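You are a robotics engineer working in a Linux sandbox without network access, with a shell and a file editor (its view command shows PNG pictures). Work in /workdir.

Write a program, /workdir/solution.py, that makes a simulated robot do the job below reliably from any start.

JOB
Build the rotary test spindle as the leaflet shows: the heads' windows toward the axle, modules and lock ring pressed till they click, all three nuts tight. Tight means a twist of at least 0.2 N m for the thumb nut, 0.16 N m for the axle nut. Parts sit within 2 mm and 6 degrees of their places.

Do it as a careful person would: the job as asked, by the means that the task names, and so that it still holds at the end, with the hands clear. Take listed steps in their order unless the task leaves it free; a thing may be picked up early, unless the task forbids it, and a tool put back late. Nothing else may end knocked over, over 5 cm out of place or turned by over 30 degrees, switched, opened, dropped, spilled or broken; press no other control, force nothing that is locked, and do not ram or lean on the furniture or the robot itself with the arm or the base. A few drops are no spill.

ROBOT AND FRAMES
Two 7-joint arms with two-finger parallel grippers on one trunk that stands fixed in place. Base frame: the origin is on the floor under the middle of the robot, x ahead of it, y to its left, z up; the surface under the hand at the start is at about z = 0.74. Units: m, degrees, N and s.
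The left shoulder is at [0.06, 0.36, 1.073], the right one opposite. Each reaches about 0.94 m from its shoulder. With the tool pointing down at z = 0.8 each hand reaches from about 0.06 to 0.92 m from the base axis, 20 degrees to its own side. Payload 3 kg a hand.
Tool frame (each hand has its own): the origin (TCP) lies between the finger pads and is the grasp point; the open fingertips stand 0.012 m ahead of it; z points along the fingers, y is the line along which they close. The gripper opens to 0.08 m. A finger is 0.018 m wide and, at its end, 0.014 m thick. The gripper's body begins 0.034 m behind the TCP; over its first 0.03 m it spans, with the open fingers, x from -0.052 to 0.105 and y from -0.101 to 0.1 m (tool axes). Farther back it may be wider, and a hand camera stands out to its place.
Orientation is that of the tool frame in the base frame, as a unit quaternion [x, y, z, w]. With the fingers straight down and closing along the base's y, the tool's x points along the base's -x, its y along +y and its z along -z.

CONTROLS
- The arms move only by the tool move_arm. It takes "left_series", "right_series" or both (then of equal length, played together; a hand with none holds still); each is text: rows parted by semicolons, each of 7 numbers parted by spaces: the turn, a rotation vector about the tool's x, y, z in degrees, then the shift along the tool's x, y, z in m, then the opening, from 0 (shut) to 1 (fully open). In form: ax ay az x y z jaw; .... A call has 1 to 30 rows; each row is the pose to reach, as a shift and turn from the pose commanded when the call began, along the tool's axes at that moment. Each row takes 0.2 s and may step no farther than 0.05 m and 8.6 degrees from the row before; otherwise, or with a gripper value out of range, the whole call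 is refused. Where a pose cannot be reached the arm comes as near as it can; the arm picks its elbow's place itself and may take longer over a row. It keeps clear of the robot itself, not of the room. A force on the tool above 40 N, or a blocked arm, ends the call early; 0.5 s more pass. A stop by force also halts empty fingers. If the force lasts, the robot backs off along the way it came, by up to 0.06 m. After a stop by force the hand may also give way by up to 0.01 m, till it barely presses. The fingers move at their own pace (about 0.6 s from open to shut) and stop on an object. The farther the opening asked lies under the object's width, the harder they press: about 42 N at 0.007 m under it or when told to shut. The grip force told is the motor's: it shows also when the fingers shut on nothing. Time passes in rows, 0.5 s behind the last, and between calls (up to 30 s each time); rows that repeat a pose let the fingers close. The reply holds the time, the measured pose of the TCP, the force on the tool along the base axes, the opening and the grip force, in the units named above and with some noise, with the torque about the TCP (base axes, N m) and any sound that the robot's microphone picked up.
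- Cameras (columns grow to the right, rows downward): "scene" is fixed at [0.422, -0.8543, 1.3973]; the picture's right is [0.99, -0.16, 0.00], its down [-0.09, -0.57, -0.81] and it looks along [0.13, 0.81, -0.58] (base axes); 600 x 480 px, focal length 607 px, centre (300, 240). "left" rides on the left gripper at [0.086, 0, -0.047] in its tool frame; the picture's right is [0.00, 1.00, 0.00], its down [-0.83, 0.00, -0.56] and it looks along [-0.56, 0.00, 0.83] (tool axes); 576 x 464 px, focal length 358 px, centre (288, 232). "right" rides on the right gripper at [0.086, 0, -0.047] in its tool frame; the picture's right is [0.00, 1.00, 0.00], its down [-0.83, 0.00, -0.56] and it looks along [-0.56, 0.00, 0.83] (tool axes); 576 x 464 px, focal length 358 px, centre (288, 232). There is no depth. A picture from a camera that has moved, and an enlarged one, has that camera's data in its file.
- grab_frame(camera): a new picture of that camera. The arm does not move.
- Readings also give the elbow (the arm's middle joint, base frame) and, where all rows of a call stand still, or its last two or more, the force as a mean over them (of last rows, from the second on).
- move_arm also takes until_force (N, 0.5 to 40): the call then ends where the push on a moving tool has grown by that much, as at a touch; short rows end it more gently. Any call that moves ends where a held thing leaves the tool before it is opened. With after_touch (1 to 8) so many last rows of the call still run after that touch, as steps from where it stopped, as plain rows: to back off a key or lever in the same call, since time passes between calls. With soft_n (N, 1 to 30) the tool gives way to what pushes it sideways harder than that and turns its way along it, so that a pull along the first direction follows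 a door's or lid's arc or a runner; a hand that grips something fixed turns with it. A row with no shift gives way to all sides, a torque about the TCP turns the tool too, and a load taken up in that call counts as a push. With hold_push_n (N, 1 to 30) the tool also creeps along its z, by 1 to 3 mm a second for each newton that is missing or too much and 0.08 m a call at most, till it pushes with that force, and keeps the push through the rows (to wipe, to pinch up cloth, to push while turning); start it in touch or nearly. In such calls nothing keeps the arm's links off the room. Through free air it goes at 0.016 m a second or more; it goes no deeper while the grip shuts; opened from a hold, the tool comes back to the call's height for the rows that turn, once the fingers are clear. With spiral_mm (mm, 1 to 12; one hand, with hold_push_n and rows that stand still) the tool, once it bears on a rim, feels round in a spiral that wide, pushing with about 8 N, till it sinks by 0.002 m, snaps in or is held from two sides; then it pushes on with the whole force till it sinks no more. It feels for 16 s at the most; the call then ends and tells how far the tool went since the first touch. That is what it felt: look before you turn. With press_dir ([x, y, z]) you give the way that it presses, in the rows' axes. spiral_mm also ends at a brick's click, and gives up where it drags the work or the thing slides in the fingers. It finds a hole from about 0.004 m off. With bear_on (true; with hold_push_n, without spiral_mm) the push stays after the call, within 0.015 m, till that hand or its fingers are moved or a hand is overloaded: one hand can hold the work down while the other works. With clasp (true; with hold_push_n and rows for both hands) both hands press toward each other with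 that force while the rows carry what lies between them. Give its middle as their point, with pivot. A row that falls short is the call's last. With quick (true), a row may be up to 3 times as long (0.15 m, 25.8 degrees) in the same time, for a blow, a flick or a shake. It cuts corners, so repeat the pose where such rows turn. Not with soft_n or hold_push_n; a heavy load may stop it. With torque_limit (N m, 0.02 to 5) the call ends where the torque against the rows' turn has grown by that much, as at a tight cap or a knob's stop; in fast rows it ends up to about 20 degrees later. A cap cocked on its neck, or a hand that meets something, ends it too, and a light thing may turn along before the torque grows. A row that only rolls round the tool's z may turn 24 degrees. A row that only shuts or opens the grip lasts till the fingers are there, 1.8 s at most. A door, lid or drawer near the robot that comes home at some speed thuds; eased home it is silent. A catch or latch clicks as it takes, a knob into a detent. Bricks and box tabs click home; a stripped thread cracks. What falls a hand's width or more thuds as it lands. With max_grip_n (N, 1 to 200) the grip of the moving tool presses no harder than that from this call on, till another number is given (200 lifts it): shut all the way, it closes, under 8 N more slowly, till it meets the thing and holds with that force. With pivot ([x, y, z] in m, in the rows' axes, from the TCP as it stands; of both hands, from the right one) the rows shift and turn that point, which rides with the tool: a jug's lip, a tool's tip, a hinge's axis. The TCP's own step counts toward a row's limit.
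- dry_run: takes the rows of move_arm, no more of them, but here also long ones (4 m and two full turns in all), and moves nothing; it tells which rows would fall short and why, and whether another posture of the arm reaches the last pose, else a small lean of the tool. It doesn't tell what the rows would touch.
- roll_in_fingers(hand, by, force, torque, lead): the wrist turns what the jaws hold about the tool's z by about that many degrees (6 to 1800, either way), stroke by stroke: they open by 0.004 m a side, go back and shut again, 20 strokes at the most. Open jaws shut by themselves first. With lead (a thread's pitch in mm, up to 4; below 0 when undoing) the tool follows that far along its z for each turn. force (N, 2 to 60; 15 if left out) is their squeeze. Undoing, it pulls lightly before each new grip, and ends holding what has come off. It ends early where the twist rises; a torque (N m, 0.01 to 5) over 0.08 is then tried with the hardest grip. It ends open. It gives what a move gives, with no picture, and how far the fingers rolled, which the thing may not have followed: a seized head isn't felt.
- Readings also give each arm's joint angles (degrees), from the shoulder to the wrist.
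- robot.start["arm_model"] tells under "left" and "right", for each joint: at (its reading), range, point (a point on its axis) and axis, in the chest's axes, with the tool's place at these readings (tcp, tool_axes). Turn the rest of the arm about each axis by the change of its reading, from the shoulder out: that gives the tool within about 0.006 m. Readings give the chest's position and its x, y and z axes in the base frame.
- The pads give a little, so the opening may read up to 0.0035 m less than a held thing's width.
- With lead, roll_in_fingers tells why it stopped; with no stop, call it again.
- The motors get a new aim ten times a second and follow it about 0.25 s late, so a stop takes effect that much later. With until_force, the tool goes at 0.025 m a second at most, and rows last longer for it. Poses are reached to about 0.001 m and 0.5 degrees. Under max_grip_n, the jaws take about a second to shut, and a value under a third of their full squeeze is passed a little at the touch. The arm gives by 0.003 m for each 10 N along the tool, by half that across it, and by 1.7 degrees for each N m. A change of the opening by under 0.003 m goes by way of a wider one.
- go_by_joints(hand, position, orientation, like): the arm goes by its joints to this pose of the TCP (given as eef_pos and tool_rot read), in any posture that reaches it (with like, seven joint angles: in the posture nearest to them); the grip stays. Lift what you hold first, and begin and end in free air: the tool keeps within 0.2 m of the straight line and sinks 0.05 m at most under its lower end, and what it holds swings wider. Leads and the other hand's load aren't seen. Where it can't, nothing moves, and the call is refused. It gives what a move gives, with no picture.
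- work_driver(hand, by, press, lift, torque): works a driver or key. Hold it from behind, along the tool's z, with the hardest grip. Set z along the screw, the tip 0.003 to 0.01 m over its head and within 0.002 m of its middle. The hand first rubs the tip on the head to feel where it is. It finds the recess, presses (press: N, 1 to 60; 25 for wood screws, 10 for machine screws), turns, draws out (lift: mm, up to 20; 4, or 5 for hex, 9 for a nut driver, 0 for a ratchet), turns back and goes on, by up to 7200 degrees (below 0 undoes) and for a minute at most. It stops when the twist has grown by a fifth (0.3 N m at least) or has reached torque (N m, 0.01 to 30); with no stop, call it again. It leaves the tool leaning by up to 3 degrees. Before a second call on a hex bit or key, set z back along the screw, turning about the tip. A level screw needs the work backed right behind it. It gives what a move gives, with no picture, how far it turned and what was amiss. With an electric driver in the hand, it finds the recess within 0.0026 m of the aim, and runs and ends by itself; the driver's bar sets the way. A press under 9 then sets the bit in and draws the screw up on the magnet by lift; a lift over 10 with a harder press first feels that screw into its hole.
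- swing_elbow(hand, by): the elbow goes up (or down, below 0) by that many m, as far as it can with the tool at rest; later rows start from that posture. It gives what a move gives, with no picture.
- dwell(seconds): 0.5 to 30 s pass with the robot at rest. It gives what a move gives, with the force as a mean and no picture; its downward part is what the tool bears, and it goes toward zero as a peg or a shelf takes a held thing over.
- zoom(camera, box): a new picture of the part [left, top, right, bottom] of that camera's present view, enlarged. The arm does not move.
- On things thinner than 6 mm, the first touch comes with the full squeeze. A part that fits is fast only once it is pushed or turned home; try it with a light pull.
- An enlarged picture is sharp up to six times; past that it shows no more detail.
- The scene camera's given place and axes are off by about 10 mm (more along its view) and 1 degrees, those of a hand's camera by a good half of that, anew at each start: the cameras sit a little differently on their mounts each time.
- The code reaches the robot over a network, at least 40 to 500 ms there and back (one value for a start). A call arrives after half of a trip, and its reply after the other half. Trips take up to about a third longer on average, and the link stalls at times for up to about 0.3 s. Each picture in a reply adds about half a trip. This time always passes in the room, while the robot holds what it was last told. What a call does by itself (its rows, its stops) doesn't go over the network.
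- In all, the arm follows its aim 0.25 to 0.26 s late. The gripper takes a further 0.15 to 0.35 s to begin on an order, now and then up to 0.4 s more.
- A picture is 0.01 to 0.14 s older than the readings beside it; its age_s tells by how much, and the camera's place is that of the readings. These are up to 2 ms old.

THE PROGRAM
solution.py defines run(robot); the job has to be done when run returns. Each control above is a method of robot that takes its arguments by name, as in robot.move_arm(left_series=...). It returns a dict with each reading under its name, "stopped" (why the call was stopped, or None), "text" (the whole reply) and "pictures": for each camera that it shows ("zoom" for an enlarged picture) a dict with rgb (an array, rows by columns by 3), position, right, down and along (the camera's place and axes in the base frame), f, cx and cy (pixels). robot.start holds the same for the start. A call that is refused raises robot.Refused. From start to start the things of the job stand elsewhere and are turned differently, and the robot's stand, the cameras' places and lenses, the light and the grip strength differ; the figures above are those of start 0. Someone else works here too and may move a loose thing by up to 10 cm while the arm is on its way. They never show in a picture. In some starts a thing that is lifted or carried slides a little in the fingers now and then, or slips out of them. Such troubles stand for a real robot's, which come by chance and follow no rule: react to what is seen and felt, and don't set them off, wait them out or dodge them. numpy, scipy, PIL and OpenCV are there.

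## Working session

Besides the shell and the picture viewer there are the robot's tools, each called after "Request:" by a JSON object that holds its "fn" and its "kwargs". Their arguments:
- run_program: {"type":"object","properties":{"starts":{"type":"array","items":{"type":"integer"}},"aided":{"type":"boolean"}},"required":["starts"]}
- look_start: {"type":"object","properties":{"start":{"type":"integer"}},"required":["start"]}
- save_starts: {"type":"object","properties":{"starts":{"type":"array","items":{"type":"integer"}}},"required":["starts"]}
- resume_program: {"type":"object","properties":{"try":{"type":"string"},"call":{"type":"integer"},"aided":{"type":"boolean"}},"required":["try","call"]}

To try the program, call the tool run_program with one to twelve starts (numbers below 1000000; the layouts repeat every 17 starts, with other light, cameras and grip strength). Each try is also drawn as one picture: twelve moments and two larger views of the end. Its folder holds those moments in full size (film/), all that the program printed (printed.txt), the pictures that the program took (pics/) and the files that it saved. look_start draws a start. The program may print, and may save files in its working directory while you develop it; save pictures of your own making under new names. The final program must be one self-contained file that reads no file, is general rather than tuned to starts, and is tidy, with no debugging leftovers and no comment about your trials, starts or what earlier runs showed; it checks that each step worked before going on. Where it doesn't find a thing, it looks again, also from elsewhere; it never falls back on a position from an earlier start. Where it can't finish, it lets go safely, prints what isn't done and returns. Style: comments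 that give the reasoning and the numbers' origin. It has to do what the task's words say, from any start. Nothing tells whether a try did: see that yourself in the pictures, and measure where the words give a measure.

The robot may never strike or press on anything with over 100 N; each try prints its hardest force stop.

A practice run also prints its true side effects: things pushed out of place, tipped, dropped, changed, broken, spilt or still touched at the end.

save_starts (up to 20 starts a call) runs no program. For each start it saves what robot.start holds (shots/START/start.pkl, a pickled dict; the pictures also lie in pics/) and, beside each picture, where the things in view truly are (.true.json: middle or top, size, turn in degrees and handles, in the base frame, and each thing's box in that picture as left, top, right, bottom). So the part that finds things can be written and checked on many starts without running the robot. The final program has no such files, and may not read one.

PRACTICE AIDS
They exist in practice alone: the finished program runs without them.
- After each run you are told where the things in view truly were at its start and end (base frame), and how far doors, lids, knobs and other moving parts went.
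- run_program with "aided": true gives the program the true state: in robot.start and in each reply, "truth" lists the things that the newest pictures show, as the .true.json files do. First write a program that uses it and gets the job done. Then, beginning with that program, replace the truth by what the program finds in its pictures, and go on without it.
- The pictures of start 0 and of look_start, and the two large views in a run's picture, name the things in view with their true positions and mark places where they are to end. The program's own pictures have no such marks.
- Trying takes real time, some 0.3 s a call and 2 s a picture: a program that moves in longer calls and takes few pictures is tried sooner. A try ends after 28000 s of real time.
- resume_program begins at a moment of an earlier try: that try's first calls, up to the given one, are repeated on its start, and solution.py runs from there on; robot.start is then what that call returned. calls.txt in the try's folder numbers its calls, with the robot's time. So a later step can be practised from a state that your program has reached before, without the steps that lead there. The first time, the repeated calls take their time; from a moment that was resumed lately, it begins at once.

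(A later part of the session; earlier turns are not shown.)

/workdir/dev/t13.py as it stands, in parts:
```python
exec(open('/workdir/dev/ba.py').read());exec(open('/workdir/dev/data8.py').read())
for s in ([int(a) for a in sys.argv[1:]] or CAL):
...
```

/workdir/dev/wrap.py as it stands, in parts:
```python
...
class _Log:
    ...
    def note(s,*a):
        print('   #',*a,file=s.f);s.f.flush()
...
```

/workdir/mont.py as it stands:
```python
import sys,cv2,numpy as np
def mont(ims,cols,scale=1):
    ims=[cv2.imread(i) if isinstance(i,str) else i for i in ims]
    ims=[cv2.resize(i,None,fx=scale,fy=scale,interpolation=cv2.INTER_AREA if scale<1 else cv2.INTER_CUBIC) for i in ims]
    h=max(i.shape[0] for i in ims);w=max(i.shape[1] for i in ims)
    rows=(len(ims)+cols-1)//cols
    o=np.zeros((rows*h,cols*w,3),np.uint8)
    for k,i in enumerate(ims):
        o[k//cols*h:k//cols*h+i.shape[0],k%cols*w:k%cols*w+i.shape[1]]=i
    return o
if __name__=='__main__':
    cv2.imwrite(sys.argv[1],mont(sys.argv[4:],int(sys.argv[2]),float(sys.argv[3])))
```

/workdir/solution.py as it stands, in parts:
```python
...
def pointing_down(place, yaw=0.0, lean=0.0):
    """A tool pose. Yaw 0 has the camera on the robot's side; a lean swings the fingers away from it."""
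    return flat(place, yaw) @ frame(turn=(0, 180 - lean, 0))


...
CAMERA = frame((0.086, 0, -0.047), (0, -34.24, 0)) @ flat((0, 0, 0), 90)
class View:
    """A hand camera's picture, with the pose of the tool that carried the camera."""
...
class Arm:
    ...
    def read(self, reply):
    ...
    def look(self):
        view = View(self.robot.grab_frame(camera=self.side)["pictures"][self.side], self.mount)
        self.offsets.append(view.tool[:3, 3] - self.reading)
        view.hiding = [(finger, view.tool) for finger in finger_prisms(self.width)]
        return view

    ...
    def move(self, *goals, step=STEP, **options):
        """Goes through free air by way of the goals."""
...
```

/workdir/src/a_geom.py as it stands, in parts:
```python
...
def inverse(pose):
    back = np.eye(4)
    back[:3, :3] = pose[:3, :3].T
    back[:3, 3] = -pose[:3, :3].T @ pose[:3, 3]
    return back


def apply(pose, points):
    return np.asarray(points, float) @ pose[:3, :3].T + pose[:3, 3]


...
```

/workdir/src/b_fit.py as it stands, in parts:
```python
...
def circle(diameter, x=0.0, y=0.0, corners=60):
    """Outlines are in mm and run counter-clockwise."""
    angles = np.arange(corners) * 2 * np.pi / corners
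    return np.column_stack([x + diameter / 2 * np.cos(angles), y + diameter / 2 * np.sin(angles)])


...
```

```bash
cd /workdir && for r in 003 006 007; do echo == $r; ls runs/${r}_start1; (cat runs/${r}_start1/log.txt 2>/dev/null || cat runs/${r}_start1/printed.txt) | cut -c1-170 | head -60; done
```

```text
== 003
calls.txt
film
film.png
pics
printed.txt
solution.py
[{'name': 'head bracket', 'centre': [0.463, 0.154, 0.747], 'size': [0.063, 0.024, 0.014], 'yaw': 172.0, 'tilt': 0, 'foot_top_z': [0.74, 0.754]}, {'name': 'read head', 'ce
clock: 2.4
left_eef_pos: [0.4853, 0.2582, 1.0696]
left_tool_rot: [-0.001, 1.0, 0.0, 0.0]
left_force: [0.4, 0.1, 0.9]
left_ft_torque: [0.03, -0.02, 0.0]
left_gripper_width: 0.0801
left_grasp_force: 0.0
left_joint angles: [5.6, -19.0, 7.4, 139.1, 2.8, 59.8, 11.3]
left_elbow: [0.0329, 0.353, 1.3995]
right_eef_pos: [0.6525, 0.008, 0.9263]
right_tool_rot: [-0.001, 0.96, 0.001, -0.279]
right_force: [0.8, 0.3, 0.6]
right_ft_torque: [0.02, 0.0, -0.02]
right_gripper_width: 0.0797
right_grasp_force: 0.1
right_joint angles: [23.8, 70.4, 11.8, 26.4, 5.2, 111.9, 31.2]
right_elbow: [0.3489, -0.2152, 1.1019]
right hand out of reach, approached as far as the arm can: row 7 (row 7: the arm is stretched; short by 0.012 m and 2.0 degrees)
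right joints allow a turn about the tool's z of: [90.0, -240.0]
chest position: [0.0001, -0.0003, 1.0729]
chest axes: [[1.0, 0.0, 0.0], [0.0, 1.0, 0.0001], [0.0, -0.0001, 1.0]] dict_keys(['stopped', 'text', 'clock', 'left_eef_pos', 'left_tool_rot', 'left_force', 'left_ft_torq
[{'name': 'head bracket', 'centre': [0.463, 0.154, 0.747], 'size': [0.063, 0.024, 0.014], 'yaw': 172.0, 'tilt': 0, 'foot_top_z': [0.74, 0.754]}, {'name': 'read head', 'ce
taken dict_keys(['stopped', 'text', 'taken', 'truth', 'pictures'])
[{'name': 'head bracket', 'centre': [0.463, 0.154, 0.747], 'size': [0.063, 0.024, 0.014], 'yaw': 172.0, 'tilt': 0, 'foot_top_z': [0.74, 0.754]}, {'name': 'read head', 'ce
2.50 times; it has an f, cx and cy of its own dict_keys(['stopped', 'text', '2.50 times; it has an f, cx and cy of its own', 'truth', 'pictures'])
[{'name': 'head bracket', 'centre': [0.463, 0.154, 0.747], 'size': [0.063, 0.024, 0.014], 'yaw': 172.0, 'tilt': 0, 'foot_top_z': [0.74, 0.754]}, {'name': 'read head', 'ce
51.31960344314575
== 006
D.pkl
calls.txt
film
film.png
log.txt
pics
printed.txt
solution.py
1 move_arm left=4:0 0 0 35.2 141.8 19.6 1 -> t=1.4 p=[450.3,401.0,1049.2] yaw=-0.0 z=[0.1,-0.2] F=[0.1,0.5,0.3] T=[0.0,0.01,-0.01] w=80.1 g=0.1 q=[-2,-26,-4,148,-2,57,-4]
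2 move_arm right=11:0 -40 0 307.5 238.2 106.7 1 -> t=5.3 p=[316.3,25.7,904.6] yaw=-0.1 z=[37.1,-0.0] F=[1.0,0.0,0.1] T=[-0.01,-0.02,0.03] w=79.7 g=0.1 q=[-26,-38,96,155,-
3 move_arm right=2:-0.02969 10.35 -0.1108 4.24 -72 17.08 1 -> t=6.3 p=[322.4,-46.0,890.2] yaw=0.5 z=[28.3,0.3] F=[-0.7,0.2,0.4] T=[-0.03,-0.02,-0.03] w=79.7 g=0.0 q=[-23,
4 move_arm right=2:0 0 0 -24.66 0.09 -43.5 1 -> t=7.3 p=[323.3,-46.4,938.7] yaw=0.4 z=[28.3,0.2] F=[0.2,0.4,0.1] T=[-0.04,-0.02,-0.02] w=79.7 g=0.1 q=[-3,-28,64,164,-3,14
5 move_arm right=9:0.1159 29.55 0.3476 -306.8 69.92 160 1 -> t=10.7 p=[667.8,23.4,953.8] yaw=-0.2 z=[0.1,0.2] F=[-0.3,0.6,0.9] T=[-0.02,0.03,0.02] w=79.7 g=0.0 q=[-5,50,5
6 move_arm right=2:0.2292 0.1146 -0.2292 -1.08 -69.83 32.67 1 -> t=12.5 p=[670.0,-44.5,918.6] yaw=-0.2 z=[-0.0,-0.3] F=[-0.3,0.6,0.3] T=[0.03,0.0,0.01] w=79.7 g=0.0 q=[-1
7 move_arm right=5:-0.3438 0 -0.2292 175.2 26.76 43.77 1 -> t=14.8 p=[494.6,-18.3,874.4] yaw=0.3 z=[-0.1,0.1] F=[0.8,0.1,-0.8] T=[0.03,-0.02,0.01] w=79.7 g=0.0 q=[-21,35,
8 move_arm right=9:0.1878 -25.11 0.3133 327.4 2.92 23.4 1 -> t=17.2 p=[168.7,-17.3,852.0] yaw=-0.6 z=[24.4,-0.3] F=[0.2,-0.2,-0.6] T=[-0.01,0.0,0.0] w=79.7 g=0.1 q=[-1,-1
9 move_arm right=2:0 0 0 -21.28 -0.09 -45.25 1 -> t=18.2 p=[168.2,-16.4,902.0] yaw=-0.2 z=[24.2,-0.2] F=[0.6,-0.3,1.3] T=[0.0,0.07,-0.03] w=79.7 g=0.1 q=[28,-22,56,166,-1
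10 move_arm right=11:-0.1155 24.96 -0.2311 -365.6 -93.07 198.2 1 -> t=21.0 p=[582.0,-110.9,878.1] yaw=0.5 z=[0.0,0.0] F=[-0.1,0.7,0.7] T=[-0.04,0.0,-0.01] w=79.7 g=0.0 q=
11 move_arm right=9:0.1 -25 0.4511 326.8 2.21 24.44 1 -> t=23.5 p=[279.6,-110.7,855.3] yaw=-0.2 z=[22.8,-0.0] F=[-0.3,-0.7,-0.1] T=[-0.01,0.01,0.01] w=79.7 g=0.0 q=[5,-10
12 move_arm right=2:0 0 0 -19.88 0.04 -45.88 1 -> t=24.3 p=[279.9,-110.6,856.4] yaw=-0.1 z=[22.8,-0.0] F=[-0.4,0.8,-0.2] T=[0.01,0.02,0.01] w=79.7 g=0.0 q=[6,-10,40,168,-
13 move_arm right=7:0 23.43 -0.1154 -210.3 171.7 57.13 1 -> t=26.3 p=[496.0,60.1,887.1] yaw=-0.1 z=[-0.2,0.0] F=[0.2,0.2,-0.6] T=[0.0,0.0,-0.03] w=79.7 g=0.0 q=[8,30,38,1
14 move_arm right=9:-0.025 -25.23 -0.1128 327.8 -0.06 23.75 1 -> t=30.5 p=[168.4,61.3,863.9] yaw=-0.4 z=[24.5,-0.2] F=[-0.8,0.6,-0.2] T=[-0.03,-0.04,0.01] w=79.7 g=0.0 q=
15 move_arm right=2:0 0 0 -21.36 -0.03 -45.21 1 -> t=31.8 p=[170.0,62.0,896.7] yaw=-0.1 z=[24.0,-0.1] F=[0.1,-0.5,-0.2] T=[-0.05,0.01,0.02] w=79.7 g=0.1 q=[164,0,-84,149,
16 move_arm right=17:-0.1155 24.71 -0.1155 -422.7 -431.1 212.9 1 -> t=36.7 p=[641.4,-369.0,882.5] yaw=0.2 z=[-0.0,0.1] F=[-1.0,0.9,-0.4] T=[-0.06,0.0,0.02] w=79.7 g=0.0 q
17 move_arm right=9:0.1628 -25 0.2005 327.2 -0.04 24.84 1 -> t=40.8 p=[314.4,-370.0,857.4] yaw=-0.2 z=[24.4,-0.4] F=[0.5,-0.3,0.4] T=[0.05,0.09,-0.01] w=79.7 g=0.1 q=[151
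18 move_arm right=2:0 0 0 -21.27 -0.27 -45.25 1 -> t=41.7 p=[315.0,-369.1,869.3] yaw=-0.2 z=[24.4,-0.4] F=[-0.2,0.2,0.4] T=[-0.03,0.01,0.0] w=79.7 g=0.0 q=[164,19,-143,17
19 move_arm right=7:-0.3465 25.18 -0.1155 -236.8 92.58 99.35 1 -> t=45.1 p=[571.1,-278.0,881.1] yaw=-0.2 z=[0.2,0.1] F=[-0.6,0.1,-0.7] T=[0.0,-0.01,0.03] w=79.7 g=0.1 q=[
20 move_arm right=9:0.06276 -24.77 -0.2505 327.1 -0.66 23.13 1 -> t=47.7 p=[293.8,-280.5,858.3] yaw=-0.2 z=[21.1,-0.2] F=[0.5,0.2,-0.7] T=[0.03,0.03,0.01] w=79.7 g=0.0 q=
21 move_arm right=2:0 0 0 -18.38 -0.18 -46.5 1 -> t=49.3 p=[295.1,-279.0,858.0] yaw=-0.0 z=[20.8,-0.2] F=[0.0,0.0,-0.3] T=[0.02,0.0,0.0] w=79.7 g=0.0 q=[164,18,-109,174,1
22 move_arm right=10:-0.2304 21.32 0 -351 2.87 109.4 1 -> t=51.4 p=[501.9,-276.3,873.2] yaw=0.0 z=[9.7,0.1] F=[-0.6,-0.3,0.3] T=[0.0,0.01,-0.01] w=79.7 g=0.1 q=[164,-25,-
23 move_arm right=5:0.1123 -15.24 -0.02488 167.4 0 -16.07 1 -> t=53.2 p=[395.1,-277.1,864.0] yaw=0.4 z=[19.0,0.2] F=[0.5,0.5,0.3] T=[-0.02,-0.03,0.0] w=79.7 g=0.0 q=[165,
24 move_arm right=2:0 0 0 -16.56 0.05 -47.18 1 -> t=55.6 p=[396.8,-276.2,913.3] yaw=0.2 z=[19.0,0.0] F=[1.0,-0.5,0.0] T=[-0.01,-0.02,0.01] w=79.7 g=0.1 q=[162,4,-140,146,
25 move_arm right=4:0 19.34 0.2302 -126 -24.26 -47.65 1 -> t=56.4 p=[397.5,-275.7,914.1] yaw=0.3 z=[19.0,0.1] F=[0.3,0.0,-0.7] T=[-0.05,0.02,0.0] w=79.7 g=0.0 q=[164,3,-1
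26 move_arm left=8:-0.2292 0.1146 0 -72.09 -248.3 175.5 1 -> t=58.8 p=[522.2,150.7,874.6] yaw=0.1 z=[-0.2,0.3] F=[0.0,-0.9,0.5] T=[0.0,-0.01,-0.01] w=80.1 g=0.2 q=[12,12,
27 move_arm left=9:0.1599 -0.41 70.11 82.04 60.94 49.14 1 -> t=61.2 p=[440.2,211.8,826.3] yaw=-70.0 z=[0.3,0.1] F=[-0.8,0.6,0.1] T=[0.0,0.03,0.03] w=80.1 g=0.0 q=[0,8,19,
28 move_arm left=10:-15.03 -21.54 -68.92 31.23 -261.2 -32.82 1 -> t=66.6 p=[183.6,153.7,858.9] yaw=-0.0 z=[24.2,-0.2] F=[-0.1,0.1,-0.3] T=[0.01,-0.04,0.02] w=80.1 g=0.1 q
29 move_arm left=2:0 0 0 -21.1 -0.2 -45.33 1 -> t=69.4 p=[184.8,152.4,907.9] yaw=-0.2 z=[24.2,-0.4] F=[0.8,0.4,-1.3] T=[0.02,0.02,0.04] w=80.1 g=0.1 q=[81,-6,14,165,132,-
30 move_arm left=9:-0.3466 24.96 -0.1155 -287 69.87 171.8 1 -> t=71.8 p=[438.6,205.2,880.0] yaw=-0.2 z=[6.1,-0.0] F=[0.8,0.1,0.1] T=[-0.02,0.04,0.03] w=80.1 g=0.0 q=[10,1
31 move_arm left=9:3.708 5.296 69.7 9.95 75.55 55.12 1 -> t=74.2 p=[433.6,282.2,823.8] yaw=-70.0 z=[-0.1,-0.1] F=[0.2,-0.8,0.0] T=[0.02,0.0,0.03] w=80.1 g=0.0 q=[-18,30,3
32 move_arm left=10:-15.39 -21.79 -68.85 29.37 -260.4 -31.44 1 -> t=76.8 p=[257.5,239.0,846.1] yaw=-20.8 z=[17.4,-3.2] F=[0.2,1.0,0.3] T=[-0.04,0.0,-0.02] w=80.1 g=0.1 q=
33 move_arm left=2:0 0 0 -15.12 2.95 -47.57 1 -> t=78.0 p=[257.0,238.7,895.6] yaw=-21.1 z=[17.4,-3.2] F=[0.8,0.2,-0.7] T=[0.03,0.0,-0.01] w=80.1 g=0.0 q=[40,-17,13,168,15
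34 move_arm left=10:0.1158 18.06 -21.42 -342 74.7 132.1 1 -> t=80.2 p=[466.0,204.0,883.7] yaw=-9.2 z=[8.1,-0.8] F=[0.4,-0.1,-0.1] T=[-0.02,0.05,0.04] w=80.1 g=0.2 q=[8,20
35 move_arm left=8:4.8 7.064 60.69 -62 45.07 64.38 1 -> t=81.2 p=[479.2,210.9,872.0] yaw=-20.7 z=[7.1,-1.4] F=[0.8,0.7,-0.1] T=[-0.04,0.01,0.0] w=80.1 g=0.0 q=[5,24,19,11
36 move_arm left=5:-4.618 -17.46 -20.3 168.2 -98.99 -11.63 1 -> t=83.7 p=[285.9,178.7,860.2] yaw=-0.0 z=[24.4,-0.2] F=[0.3,-0.2,-0.1] T=[-0.04,0.0,-0.01] w=80.1 g=0.0 q=[
37 move_arm left=2:0 0 0 -21.27 -0.2 -45.25 1 -> t=84.7 p=[285.7,177.4,910.2] yaw=-0.2 z=[24.5,-0.4] F=[0.3,-0.7,-0.2] T=[-0.02,-0.04,-0.01] w=80.1 g=0.1 q=[66,-7,4,164,1
38 move_arm left=11:-0.3465 25.29 -0.1155 -315.6 172.9 182.8 1 -> t=87.2 p=[509.5,284.1,889.8] yaw=0.1 z=[9.6,-0.2] F=[-0.7,-0.2,-0.2] T=[0.01,0.01,0.02] w=80.1 g=0.0 q=[
39 move_arm left=9:5.69 8.552 69.94 -46.84 124.8 67.93 1 -> t=88.2 p=[517.8,306.1,878.0] yaw=-11.7 z=[9.2,-1.1] F=[-0.3,0.3,-0.6] T=[-0.05,0.02,0.0] w=80.1 g=0.1 q=[-10,2
40 move_arm left=6:-2.656 -15.6 -11.45 211.2 -0.15 -17.86 1 -> t=90.1 p=[310.3,350.0,863.1] yaw=0.2 z=[24.2,0.2] F=[-0.6,0.7,-0.1] T=[-0.01,0.04,0.01] w=80.1 g=0.1 q=[-14
41 move_arm left=2:0 0 0 -21.1 0.05 -45.33 1 -> t=91.1 p=[311.0,349.1,911.9] yaw=0.1 z=[24.1,0.1] F=[0.0,-0.1,0.0] T=[0.01,-0.01,-0.01] w=80.1 g=0.1 q=[16,-24,4,170,147,-
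42 move_arm left=11:0.1154 24.82 0.1154 -351.7 -110.1 188.9 1 -> t=92.7 p=[412.5,321.1,906.8] yaw=0.3 z=[18.4,0.3] F=[-0.3,-0.6,0.0] T=[0.02,-0.03,-0.03] w=80.1 g=0.1 q=[
43 move_arm left=10:11.66 16.22 69.57 -181.1 -22.53 132.9 1 -> t=97.2 p=[528.7,309.5,869.2] yaw=-38.4 z=[8.8,-3.1] F=[-0.7,-0.6,0.4] T=[-0.04,-0.01,0.01] w=80.1 g=0.0 q=[
44 move_arm left=6:-8.368 -14.46 -37.74 77.96 -152.3 -22.01 1 -> t=99.4 p=[419.7,260.9,868.8] yaw=-11.5 z=[20.1,-2.2] F=[-0.7,-0.4,0.7] T=[-0.02,0.01,-0.02] w=80.1 g=0.0 
45 move_arm left=2:0 0 0 -17.52 1.73 -46.8 1 -> t=101.2 p=[419.7,261.1,919.7] yaw=-11.5 z=[20.3,-2.1] F=[1.2,1.0,-0.4] T=[-0.02,0.03,0.02] w=80.1 g=0.1 q=[99,-6,-70,146,1
46 move_arm left=9:0 20.9 -11.78 -274.7 -183.7 -96.09 1 -> t=103.2 p=[457.8,211.2,957.4] yaw=-9.3 z=[16.4,-1.6] F=[-0.2,0.5,-0.4] T=[0.0,0.02,0.02] w=80.1 g=0.1 q=[164,-8
47 move_arm left=7:12.71 5.698 49.07 -202.9 154.1 19.36 1 -> t=104.0 p=[478.3,223.4,958.9] yaw=-14.2 z=[16.1,-3.4] F=[0.0,1.4,-1.0] T=[-0.04,-0.03,-0.02] w=80.1 g=0.0 q=[
48 move_arm right=12:-51.55 -24.13 -74.45 -79.25 75.15 85.07 1 -> t=105.5 p=[401.0,-274.0,911.6] yaw=1.9 z=[19.4,0.7] F=[-0.1,0.3,-0.5] T=[0.01,0.02,-0.02] w=79.7 g=0.1 q
49 move_arm left=4:-1.383 16.71 -14.18 -9.16 -67.04 105.2 1 -> t=106.3 p=[478.9,217.7,949.2] yaw=-12.9 z=[15.4,-3.1] F=[0.6,-0.3,-0.1] T=[-0.03,0.0,0.01] w=80.1 g=0.1 q=[
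50 zoom camera=right box=[66.462, 53.538, 509.538, 410.462] ->   
51 move_arm left=13:-13.99 11.75 -102.2 -10 -61.91 95.14 1 -> t=107.4 p=[478.6,214.2,940.8] yaw=-5.3 z=[15.5,-2.5] F=[-0.5,1.1,0.4] T=[-0.03,-0.01,0.0] w=80.1 g=0.0 q=[16
52 zoom camera=right box=[66.462, 53.538, 509.538, 410.462] ->   
   # real time 93 cpu 0
== 007
D.pkl
calls.txt
film
film.png
log.txt
pics
printed.txt
solution.py
1 move_arm right=13:-42.89 -42.89 -82.39 73.4 -67.5 62 1 -> t=3.2 p=[549.6,-280.3,950.3] yaw=90.0 z=[0.0,46.9] F=[0.8,0.9,0.6] T=[-0.01,0.01,-0.01] w=79.7 g=0.1 q=[-7,9,0
2 move_arm left=6:0 0 0 -64.8 -108.2 189.6 1 -> t=5.1 p=[550.2,150.6,879.1] yaw=-0.0 z=[-0.1,0.0] F=[0.4,0.5,0.3] T=[0.0,0.02,0.02] w=80.1 g=0.0 q=[10,15,12,131,-6,34,27]
3 zoom camera=right box=[172.8, 139.2, 403.2, 324.8] ->   
4 move_arm left=12:0.09 -0.09 -90 0.2 -0.6 -0.9 0.3 -> t=8.3 p=[550.5,149.2,880.8] yaw=90.2 z=[0.0,-0.0] F=[0.4,0.4,0.3] T=[0.02,0.01,-0.01] w=23.8 g=0.1 q=[24,15,0,131,0
5 zoom camera=right box=[172.8, 139.2, 403.2, 324.8] ->   
6 zoom camera=right box=[240.0, 166.333, 336.0, 243.667] ->   
7 move_arm left=23:-0 -0 -179.8 -0.8 0.5 0.8 1 -> t=11.2 p=[549.7,148.7,881.0] yaw=142.7 z=[0.1,0.1] F=[0.2,-0.1,0.3] T=[0.0,0.01,-0.04] w=79.8 g=0.0 q=[100,92,-93,124,90
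8 grab_frame camera=right ->   
   # real time 15 cpu 0
```

```bash
cd /workdir && cat > dev/probe1.py <<'E'

def run(robot):
    a=Arm(robot,'left')
    for s in('left','right'):
        print(s,'bias',(View(robot.start['pictures'][s],CAMERA).tool[:3,3]-robot.start[s+'_eef_pos'])*1e3)
    a.move(pointing_down((0.45,0.05,0.80),-30))
    def mv(rows,**k):
        a.read(robot.move_arm(left_series='; '.join(' '.join('%.5f'%x for x in r) for r in rows),**k))
    for i in range(8): a.read(robot.dwell(seconds=0.5))
    for i in range(4):
        v=a.look();_LOG.note('cam-reading',((v.tool[:3,3]-a.reading)*1e3).round(2))
    for i in range(4): a.read(robot.dwell(seconds=3))
    for i in range(8): mv([[0,0,0,0,0,0,1]])
    for i in range(8): mv([[0,0,0,0,0.0002,0,1]])
    mv([[0,0,0,0,0,0.035,0.3]]*3)
    mv([[0,0,0,0,0,0.001*k,0.3] for k in range(1,25)],until_force=3)
    for i in range(3): a.read(robot.dwell(seconds=0.5))
    for i in range(5): mv([[0,0,0,0,0,0.001,0.3]]*3)
    for i in range(8): mv([[0,0,0,0,0,-0.001,0.3]]*3)
    mv([[0,0,0,0,0,0.003*k,0.3] for k in range(1,5)],until_force=3)
    mv([[0,0,0,0,0,0,0.3]]*10,hold_push_n=5)
    mv([[0,0,0,0,0,0,0.3]]*3)
    mv([[0,0,0,0,0,0,0.3]]*10,hold_push_n=20)
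    mv([[0,0,0,0,0,0,0.3]]*3)
    mv([[0,0,0,0,0,-0.03,0.3]]*3)
E
cat src/[a-e]_*.py dev/probe1.py dev/wrap.py > solution.py
```

```text
(no output)
```

Request:
{"fn": "run_program", "kwargs": {"starts": [0]}}

```text
start 0: the program ran to its end; ended at 74 s after 57 calls; force stops 0; side effects: none; picture: runs/009_start0/film.png
truly, at the start (base frame, m): head bracket middle [0.412, 0.232, 0.747], turned 21.0 degrees; read head middle [0.662, 0.191, 0.749], turned -97.0 degrees; ball bearing middle [0.516, -0.366, 0.744], turned -91.0 degrees; head bracket middle [0.681, 0.15, 0.751], turned 7.0 degrees; read head middle [0.794, -0.125, 0.745], turned 145.0 degrees; ball bearing middle [0.545, 0.033, 0.744], turned -45.0 degrees; bubble level middle [0.707, 0.206, 0.75], turned -179.0 degrees; bearing spacer middle [0.689, -0.244, 0.75], turned 21.0 degrees; spindle hub middle [0.617, -0.283, 0.761], turned -90.0 degrees; code disc middle [0.705, -0.36, 0.75], turned -90.0 degrees; thumb nut middle [0.792, 0.083, 0.747], turned 0.0 degrees; interface module middle [0.596, 0.253, 0.76], turned -63.0 degrees; thumb nut middle [0.837, 0.354, 0.747], turned 75.0 degrees; interface module middle [0.837, 0.279, 0.756], turned -4.0 degrees; lock ring middle [0.827, -0.29, 0.745], turned 12.0 degrees; axle nut middle [0.454, -0.226, 0.749], turned -35.0 degrees
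truly, at the end (base frame, m): head bracket middle [0.412, 0.232, 0.747], turned 21.0 degrees; read head middle [0.662, 0.191, 0.749], turned -97.0 degrees; ball bearing middle [0.516, -0.366, 0.744], turned -91.0 degrees; head bracket middle [0.681, 0.15, 0.751], turned 7.0 degrees; read head middle [0.794, -0.125, 0.745], turned 145.0 degrees; ball bearing middle [0.545, 0.033, 0.744], turned -45.0 degrees; bubble level middle [0.707, 0.206, 0.75], turned -179.0 degrees; bearing spacer middle [0.689, -0.244, 0.75], turned 21.0 degrees; spindle hub middle [0.617, -0.283, 0.761], turned -90.0 degrees; code disc middle [0.705, -0.36, 0.75], turned -90.0 degrees; thumb nut middle [0.792, 0.083, 0.747], turned 0.0 degrees; interface module middle [0.596, 0.253, 0.76], turned -63.0 degrees; interface module middle [0.837, 0.279, 0.756], turned -4.0 degrees; lock ring middle [0.827, -0.29, 0.745], turned 12.0 degrees; axle nut middle [0.454, -0.226, 0.749], turned -35.0 degrees; spindle base middle [0.66, -0.02, 0.778], turned -90.0 degrees
left bias [-1.1026796   0.56261232  0.09513893]
right bias [0.29856818 0.91461365 0.09738245]
```

```bash
cd /workdir && cat runs/009_start0/log.txt | sed 's/ q=\[[^]]*\]//; s/ w=[^ ]* g=[^ ]*//' | cut -c1-400
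```

```text
1 move_arm left=8:0 -0 30 -3.8 -209.2 266.4 1 -> t=2.2 p=[448.8,51.5,799.2] yaw=-29.9 z=[0.1,0.3] F=[-0.3,0.5,0.8] T=[-0.03,0.01,0.0]  
2 dwell seconds=0.5 -> t=3.3 p=[449.0,51.4,799.3] yaw=-29.9 z=[0.1,0.1] F=[0.2,0.2,0.1] T=[0.04,-0.03,0.01]  
3 dwell seconds=0.5 -> t=4.4 p=[448.9,51.4,799.3] yaw=-29.9 z=[0.1,0.1] F=[0.5,-0.2,-0.2] T=[-0.02,0.02,0.02]  
4 dwell seconds=0.5 -> t=5.5 p=[448.9,51.4,799.3] yaw=-29.9 z=[0.1,0.1] F=[0.7,0.4,0.2] T=[0.01,0.0,0.0]  
5 dwell seconds=0.5 -> t=6.6 p=[449.0,51.4,799.3] yaw=-29.9 z=[0.1,0.1] F=[0.3,0.8,-0.7] T=[-0.01,0.01,0.0]  
6 dwell seconds=0.5 -> t=7.7 p=[449.0,51.4,799.3] yaw=-29.9 z=[0.1,0.1] F=[0.0,-0.5,-0.3] T=[-0.03,0.0,-0.04]  
7 dwell seconds=0.5 -> t=8.8 p=[449.0,51.4,799.3] yaw=-29.9 z=[0.1,0.1] F=[-0.3,0.0,0.7] T=[-0.04,0.02,0.01]  
8 dwell seconds=0.5 -> t=9.9 p=[448.9,51.4,799.3] yaw=-29.9 z=[0.1,0.1] F=[-0.2,0.4,-1.3] T=[-0.01,0.03,0.0]  
9 dwell seconds=0.5 -> t=11.0 p=[449.0,51.4,799.3] yaw=-29.9 z=[0.1,0.1] F=[0.2,0.1,0.3] T=[0.0,0.03,-0.03]  
10 grab_frame camera=left ->   
   # cam-reading [-1.08  0.46 -0.05]
11 grab_frame camera=left ->   
   # cam-reading [-1.08  0.46 -0.05]
12 grab_frame camera=left ->   
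   # cam-reading [-1.08  0.46 -0.05]
13 grab_frame camera=left ->   
   # cam-reading [-1.08  0.46 -0.05]
14 dwell seconds=3 -> t=15.3 p=[449.0,51.4,799.3] yaw=-29.9 z=[0.1,0.1] F=[-0.2,0.1,0.9] T=[0.02,0.0,0.0]  
15 dwell seconds=3 -> t=18.9 p=[448.9,51.4,799.3] yaw=-29.9 z=[0.1,0.1] F=[0.0,-0.1,-0.9] T=[-0.03,0.01,0.02]  
16 dwell seconds=3 -> t=22.5 p=[449.0,51.4,799.3] yaw=-29.9 z=[0.1,0.1] F=[0.2,-0.5,-0.5] T=[-0.03,-0.01,0.0]  
17 dwell seconds=3 -> t=26.1 p=[448.9,51.4,799.3] yaw=-29.9 z=[0.1,0.1] F=[0.1,0.1,0.0] T=[-0.02,0.01,-0.02]  
18 move_arm left=1:0 0 0 0 0 0 1 -> t=26.9 p=[449.0,51.4,799.3] yaw=-29.9 z=[0.1,0.1] F=[-1.0,0.4,-0.1] T=[0.01,0.01,0.02]  
19 move_arm left=1:0 0 0 0 0 0 1 -> t=27.8 p=[448.9,51.4,799.3] yaw=-29.9 z=[0.1,0.1] F=[-0.6,0.0,0.3] T=[-0.02,0.0,0.01]  
20 move_arm left=1:0 0 0 0 0 0 1 -> t=28.6 p=[448.9,51.4,799.3] yaw=-29.9 z=[0.1,0.1] F=[0.0,-0.5,-0.3] T=[-0.02,-0.05,-0.03]  
21 move_arm left=1:0 0 0 0 0 0 1 -> t=29.5 p=[448.9,51.4,799.3] yaw=-29.9 z=[0.1,0.1] F=[-0.7,-0.4,-0.2] T=[-0.05,0.03,0.05]  
22 move_arm left=1:0 0 0 0 0 0 1 -> t=30.2 p=[449.0,51.4,799.3] yaw=-29.9 z=[0.1,0.1] F=[-0.1,0.4,0.4] T=[0.0,0.0,-0.05]  
23 move_arm left=1:0 0 0 0 0 0 1 -> t=31.0 p=[448.9,51.4,799.3] yaw=-29.9 z=[0.1,0.1] F=[-0.6,0.2,-0.4] T=[-0.02,-0.02,-0.04]  
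24 move_arm left=1:0 0 0 0 0 0 1 -> t=31.9 p=[449.0,51.4,799.3] yaw=-29.9 z=[0.1,0.1] F=[-0.6,-0.7,-0.3] T=[-0.01,-0.01,0.0]  
25 move_arm left=1:0 0 0 0 0 0 1 -> t=32.7 p=[448.9,51.4,799.3] yaw=-29.9 z=[0.1,0.1] F=[-0.9,0.3,0.5] T=[0.0,0.02,-0.01]  
26 move_arm left=1:0 0 0 0 0.2 0 1 -> t=33.5 p=[449.2,51.0,799.2] yaw=-29.9 z=[0.1,0.1] F=[0.8,0.1,0.4] T=[-0.01,-0.01,0.0]  
27 move_arm left=1:0 0 0 0 0.2 0 1 -> t=34.3 p=[449.5,51.0,799.4] yaw=-29.9 z=[0.1,0.1] F=[-1.0,0.4,-0.9] T=[0.01,0.01,0.01]  
28 move_arm left=1:0 0 0 0 0.2 0 1 -> t=35.1 p=[450.5,50.6,799.3] yaw=-29.9 z=[0.1,0.1] F=[0.0,0.6,-0.5] T=[0.0,0.0,0.0]  
29 move_arm left=1:0 0 0 0 0.2 0 1 -> t=35.9 p=[450.5,50.5,799.4] yaw=-29.9 z=[0.1,0.1] F=[-1.0,-0.2,0.1] T=[0.01,-0.03,-0.02]  
30 move_arm left=1:0 0 0 0 0.2 0 1 -> t=36.7 p=[450.6,50.5,799.4] yaw=-29.9 z=[0.1,0.1] F=[-0.7,0.1,-0.4] T=[-0.02,-0.03,0.0]  
31 move_arm left=1:0 0 0 0 0.2 0 1 -> t=37.5 p=[450.6,51.6,799.5] yaw=-29.9 z=[0.1,0.1] F=[0.1,0.4,0.7] T=[-0.01,0.03,0.0]  
32 move_arm left=1:0 0 0 0 0.2 0 1 -> t=38.3 p=[450.8,51.7,800.5] yaw=-29.9 z=[0.1,0.1] F=[0.3,0.0,-0.3] T=[0.04,0.0,-0.03]  
33 move_arm left=1:0 0 0 0 0.2 0 1 -> t=39.1 p=[450.8,51.7,800.3] yaw=-29.9 z=[0.1,0.1] F=[-0.1,0.6,-0.2] T=[0.02,0.01,0.01]  
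34 move_arm left=3:0 0 0 0 0 35 0.3 -> t=40.8 p=[450.8,51.8,765.2] yaw=-29.8 z=[0.0,0.1] F=[-0.4,0.4,0.3] T=[0.02,-0.01,0.01]  
35 move_arm left=24:0 0 0 0 0 24 0.3 until_force=3 -> t=44.6 p=[450.8,51.2,752.3] yaw=-29.8 z=[0.0,0.1] F=[0.3,0.4,-0.5] T=[0.01,0.02,0.0] STOP stopped in row 16 (left hand): the force on the tool changed by as much as was asked; the commanded pose now lies on the row's line, as far along as the tool got stopped in row 16 (left hand): the force on the tool changed by as much as was asked; the comm
36 dwell seconds=0.5 -> t=45.7 p=[450.8,51.2,752.3] yaw=-29.8 z=[0.0,0.1] F=[-0.8,0.0,0.2] T=[0.02,-0.03,-0.02]  
37 dwell seconds=0.5 -> t=46.8 p=[450.8,51.2,752.3] yaw=-29.8 z=[0.0,0.1] F=[1.2,0.2,0.3] T=[0.04,-0.01,0.03]  
38 dwell seconds=0.5 -> t=47.9 p=[450.8,51.2,752.3] yaw=-29.8 z=[0.0,0.1] F=[-0.2,-0.5,0.1] T=[0.02,-0.01,0.0]  
39 move_arm left=3:0 0 0 0 0 1 0.3 -> t=49.1 p=[450.8,51.1,752.3] yaw=-29.8 z=[0.0,0.0] F=[-0.6,1.1,1.5] T=[-0.07,0.0,-0.04]  
40 move_arm left=3:0 0 0 0 0 1 0.3 -> t=50.3 p=[450.8,51.1,752.3] yaw=-29.8 z=[0.0,0.0] F=[-1.9,1.7,5.4] T=[-0.05,0.1,-0.01]  
41 move_arm left=3:0 0 0 0 0 1 0.3 -> t=51.5 p=[450.8,51.1,752.3] yaw=-29.8 z=[0.0,0.0] F=[-2.1,1.8,8.0] T=[-0.02,0.05,-0.02]  
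42 move_arm left=3:0 0 0 0 0 1 0.3 -> t=52.7 p=[450.8,51.1,752.3] yaw=-29.8 z=[0.0,0.0] F=[-2.0,2.8,11.8] T=[-0.01,0.1,-0.02]  
43 move_arm left=3:0 0 0 0 0 1 0.3 -> t=53.9 p=[450.8,51.1,752.3] yaw=-29.8 z=[0.0,0.0] F=[-3.9,3.4,13.8] T=[0.0,0.08,-0.03]  
44 move_arm left=3:0 0 0 0 0 -1 0.3 -> t=55.1 p=[450.8,51.1,752.3] yaw=-29.8 z=[0.0,0.0] F=[-2.8,2.8,9.8] T=[-0.03,0.04,0.04]  
45 move_arm left=3:0 0 0 0 0 -1 0.3 -> t=56.4 p=[450.8,51.1,752.3] yaw=-29.8 z=[0.0,0.0] F=[-2.5,1.4,8.1] T=[-0.02,0.05,-0.03]  
46 move_arm left=3:0 0 0 0 0 -1 0.3 -> t=57.5 p=[450.8,51.1,752.3] yaw=-29.8 z=[0.0,0.0] F=[-1.4,1.6,5.5] T=[-0.01,0.03,-0.01]  
47 move_arm left=3:0 0 0 0 0 -1 0.3 -> t=58.8 p=[450.8,51.1,752.3] yaw=-29.8 z=[0.0,0.0] F=[-1.2,0.5,3.4] T=[-0.06,-0.01,0.02]  
48 move_arm left=3:0 0 0 0 0 -1 0.3 -> t=59.9 p=[450.8,51.2,752.3] yaw=-29.8 z=[0.0,0.1] F=[0.6,0.8,0.3] T=[-0.01,0.0,-0.02]  
49 move_arm left=3:0 0 0 0 0 -1 0.3 -> t=61.1 p=[450.8,50.9,753.4] yaw=-29.8 z=[0.0,0.1] F=[-0.3,-0.1,0.3] T=[-0.01,0.0,0.0]  
50 move_arm left=3:0 0 0 0 0 -1 0.3 -> t=62.4 p=[450.8,51.2,754.4] yaw=-29.8 z=[0.0,0.1] F=[-0.2,0.2,-0.1] T=[0.0,-0.01,0.02]  
51 move_arm left=3:0 0 0 0 0 -1 0.3 -> t=63.6 p=[450.7,51.2,755.2] yaw=-29.8 z=[0.0,0.1] F=[-0.3,0.8,0.6] T=[0.02,0.0,-0.01]  
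52 move_arm left=4:0 0 0 0 0 12 0.3 until_force=3 -> t=64.7 p=[450.6,51.1,752.4] yaw=-29.8 z=[0.0,0.0] F=[0.2,-0.6,0.0] T=[0.01,0.0,0.04] STOP stopped in row 3 (left hand): the force on the tool changed by as much as was asked; the commanded pose now lies on the row's line, as far along as the tool got stopped in row 3 (left hand): the force on the tool changed by as much as was asked; the command
53 move_arm left=10:0 0 0 0 0 0 0.3 hold_push_n=5 -> t=67.4 p=[450.6,51.0,752.4] yaw=-29.8 z=[0.0,0.0] F=[-1.1,1.5,4.8] T=[-0.03,0.12,-0.02]  
54 move_arm left=3:0 0 0 0 0 0 0.3 -> t=68.6 p=[450.6,51.0,752.4] yaw=-29.8 z=[0.0,0.0] F=[-1.2,1.8,5.4] T=[-0.01,0.07,-0.03]  
55 move_arm left=10:0 0 0 0 0 0 0.3 hold_push_n=20 -> t=71.2 p=[450.6,51.0,752.4] yaw=-29.8 z=[0.0,0.0] F=[-5.7,6.0,20.7] T=[0.02,0.14,-0.02]  
56 move_arm left=3:0 0 0 0 0 0 0.3 -> t=72.4 p=[450.6,51.0,752.4] yaw=-29.8 z=[0.0,0.0] F=[-5.9,6.4,21.5] T=[0.03,0.15,-0.08]  
57 move_arm left=3:0 0 0 0 0 -30 0.3 -> t=73.6 p=[450.3,51.3,774.6] yaw=-29.8 z=[0.0,0.1] F=[-0.4,-0.1,-0.1] T=[0.02,0.03,0.02]  
   # real time 64 cpu 1
```

```bash
cd /workdir && cat > dev/probe1.py <<'E'

import pickle
def run(robot):
    a=Arm(robot,'left');D=[]
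    a.move(pointing_down((0.66,0.0,0.90),-30))
    def mv(tag,rows,**k):
        a.read(robot.move_arm(left_series='; '.join(' '.join('%.5f'%x for x in r) for r in rows),**k))
        D.append((tag,rows[-1],a.reading,a.reply['left_tool_rot'],a.reply['left_joint angles']))
    for i in range(30): mv('y',[[0,0,0,0,0.0002,0,1]])
    for i in range(30): mv('y',[[0,0,0,0,-0.0002,0,1]])
    for i in range(30): mv('z',[[0,0,0,0,0,0.001,1]])
    for i in range(10): mv('rep',[[0,0,0,0,0,-0.01,1],[0,0,0,0,0,-0.01,1],[0,0,0,0,0,0,1]])
    for i in range(10): mv('rep2',[[0,0,0,0,0.005,-0.01,1],[0,0,0,0,0.005,-0.01,1],[0,0,0,0,0,0,1]])
    for i in range(20): mv('rep3',[[0,0,0,0,0.005,-0.01,1],[0,0,0,0,0.005,-0.01,1],[0,0,0,0,0.0002,0,1]])
    pickle.dump(D,open('D.pkl','wb'))
E
cat src/[a-e]_*.py dev/probe1.py dev/wrap.py > solution.py; grep -m1 STOP runs/009_start0/log.txt | cut -c150-900; cat runs/009_start0/pics/0[1-9]*json | head -1
```

```text
.0 q=[24,30,11,134,-20,17,23] STOP stopped in row 16 (left hand): the force on the tool changed by as much as was asked; the commanded pose now lies on the row's line, as far along as the tool got stopped in row 16 (left hand): the force on the tool changed by as much as was asked; the commanded pose now lies on the row's line, as far along as the tool got
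{"position": [0.3732, 0.0946, 0.8461], "right": [0.4983, 0.867, 0.0039], "down": [0.7148, -0.4135, 0.5641], "along": [0.4907, -0.2783, -0.8257], "f": 358.3, "cx": 288.0, "cy": 232.0, "age_s": 0.038}{"position": [0.3732, 0.0946, 0.8461], "right": [0.4983, 0.867, 0.0039], "down": [0.7148, -0.4134, 0.5641], "along": [0.4907, -0.2783, -0.8257], "f": 358.3, "cx": 288.0, "cy": 232.0, "age_s": 0.031}{"position": [0.3732, 0.0946, 0.8461], "right": [0.4983, 0.867, 0.0039], "down": [0.7148, -0.4135, 0.5641], "along": [0.4907, -0.2783, -0.8257], "f": 358.3, "cx": 288.0, "cy": 232.0, "age_s": 0.037}{"position": [0.3732, 0.0946, 0.8461], "right": [0.4984, 0.867, 0.0039], "down": [0.7148, -0.4135, 0.5641], "along": [0.4907, -0.2783, -0.8257], "f": 358.3, "cx": 288.0, "cy": 232.0, "age_s": 0.05}
```

Request:
{"fn": "run_program", "kwargs": {"starts": [0]}}

```text
start 0: the program ran to its end; ended at 124 s after 131 calls; force stops 0; side effects: none; picture: runs/010_start0/film.png
truly, at the start (base frame, m): head bracket middle [0.412, 0.232, 0.747], turned 21.0 degrees; read head middle [0.662, 0.191, 0.749], turned -97.0 degrees; ball bearing middle [0.516, -0.366, 0.744], turned -91.0 degrees; head bracket middle [0.681, 0.15, 0.751], turned 7.0 degrees; read head middle [0.794, -0.125, 0.745], turned 145.0 degrees; ball bearing middle [0.545, 0.033, 0.744], turned -45.0 degrees; bubble level middle [0.707, 0.206, 0.75], turned -179.0 degrees; bearing spacer middle [0.689, -0.244, 0.75], turned 21.0 degrees; spindle hub middle [0.617, -0.283, 0.761], turned -90.0 degrees; code disc middle [0.705, -0.36, 0.75], turned -90.0 degrees; thumb nut middle [0.792, 0.083, 0.747], turned 0.0 degrees; interface module middle [0.596, 0.253, 0.76], turned -63.0 degrees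; thumb nut middle [0.837, 0.354, 0.747], turned 75.0 degrees; interface module middle [0.837, 0.279, 0.756], turned -4.0 degrees; lock ring middle [0.827, -0.29, 0.745], turned 12.0 degrees; axle nut middle [0.454, -0.226, 0.749], turned -35.0 degrees
truly, at the end (base frame, m): head bracket middle [0.412, 0.232, 0.747], turned 21.0 degrees; read head middle [0.662, 0.191, 0.749], turned -97.0 degrees; ball bearing middle [0.516, -0.366, 0.744], turned -91.0 degrees; head bracket middle [0.681, 0.15, 0.751], turned 7.0 degrees; read head middle [0.794, -0.125, 0.745], turned 145.0 degrees; ball bearing middle [0.545, 0.033, 0.744], turned -45.0 degrees; bubble level middle [0.707, 0.206, 0.75], turned -179.0 degrees; bearing spacer middle [0.689, -0.244, 0.75], turned 21.0 degrees; spindle hub middle [0.617, -0.283, 0.761], turned -90.0 degrees; code disc middle [0.705, -0.36, 0.75], turned -90.0 degrees; thumb nut middle [0.792, 0.083, 0.747], turned 0.0 degrees; interface module middle [0.596, 0.253, 0.76], turned -63.0 degrees; thumb nut middle [0.837, 0.354, 0.747], turned 75.0 degrees; interface module middle [0.837, 0.279, 0.756], turned -4.0 degrees; lock ring middle [0.827, -0.29, 0.745], turned 12.0 degrees; axle nut middle [0.454, -0.226, 0.749], turned -35.0 degrees
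```

```bash
cd /workdir && python3 - <<'E'
exec(open('/workdir/dev/ba.py').read())
D=pickle.load(open('runs/010_start0/D.pkl','rb'))
T=pointing_down((0.66,0,0.9),-30);c=np.zeros(3);R=[]
for tag,row,p,q,j in D:
    c=c+row[3:6];m=apply(inverse(T),p);R.append(np.r_[c,m]*1e3)
R=np.array(R);im=np.full((700,1400,3),255,np.uint8)
for y in range(-3,8): cv2.line(im,(0,500-y*60),(1400,500-y*60),(200,200,200));cv2.putText(im,str(y),(0,500-y*60),0,.5,(0,0,0))
def pl(y,col):
    P=np.column_stack([30+np.arange(len(y))*10,500-y*60]).astype(np.int32);cv2.polylines(im,[P],False,col,1,cv2.LINE_AA)
    for p in P: cv2.circle(im,tuple(int(x) for x in p),2,col,-1)
pl(R[:,3],(0,0,255));pl(R[:,4],(0,160,0));pl(R[:,1],(0,0,0));pl(R[:,5]-R[:,2],(255,0,0))
cv2.imwrite('v/a.png',im)
E
```

```text
(no output)
```

View /workdir/v/a.png

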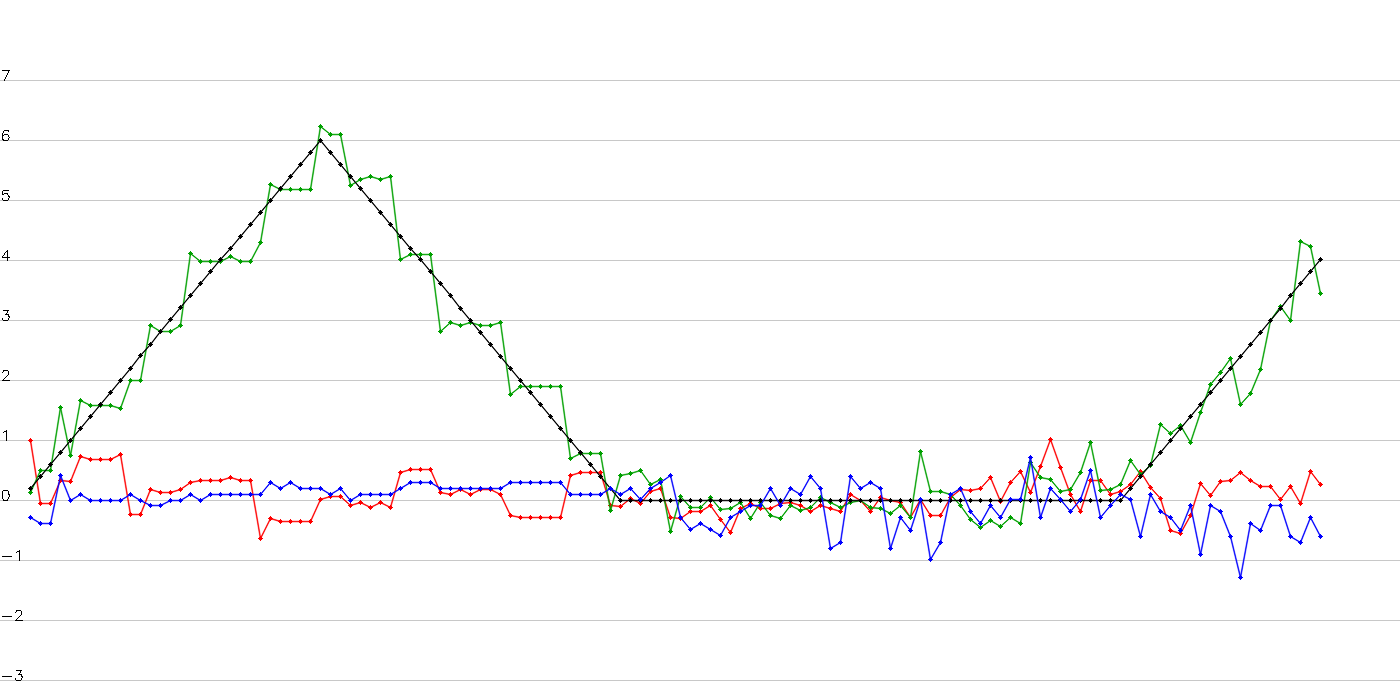

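```bash
cd /workdir && ls runs/007_start1/pics && python3 mont.py v/a.jpg 3 1 runs/007_start1/pics/00[3-9]*.png runs/007_start1/pics/01*.png shots/3/pics/000_scene.png shots/6/pics/000_scene.png; python3 - <<'E'
import pickle
D=pickle.load(open('/workdir/runs/007_start1/D.pkl','rb'))
print(type(D),len(D),[ (list(d.keys()) if isinstance(d,dict) else [type(x) for x in d]) for d in D][:1])
E
```

```text
000_left.json
000_left.png
000_right.json
000_right.png
000_scene.json
000_scene.png
004_zoom.json
004_zoom.png
006_zoom.json
006_zoom.png
007_zoom.json
007_zoom.png
010_right.json
010_right.png
<class 'list'> 4 [['position', 'right', 'down', 'along', 'f', 'cx', 'cy', 'age_s', 'rgb', 'side', 'p', 'R', 'tag', 'w', 'other']]
```

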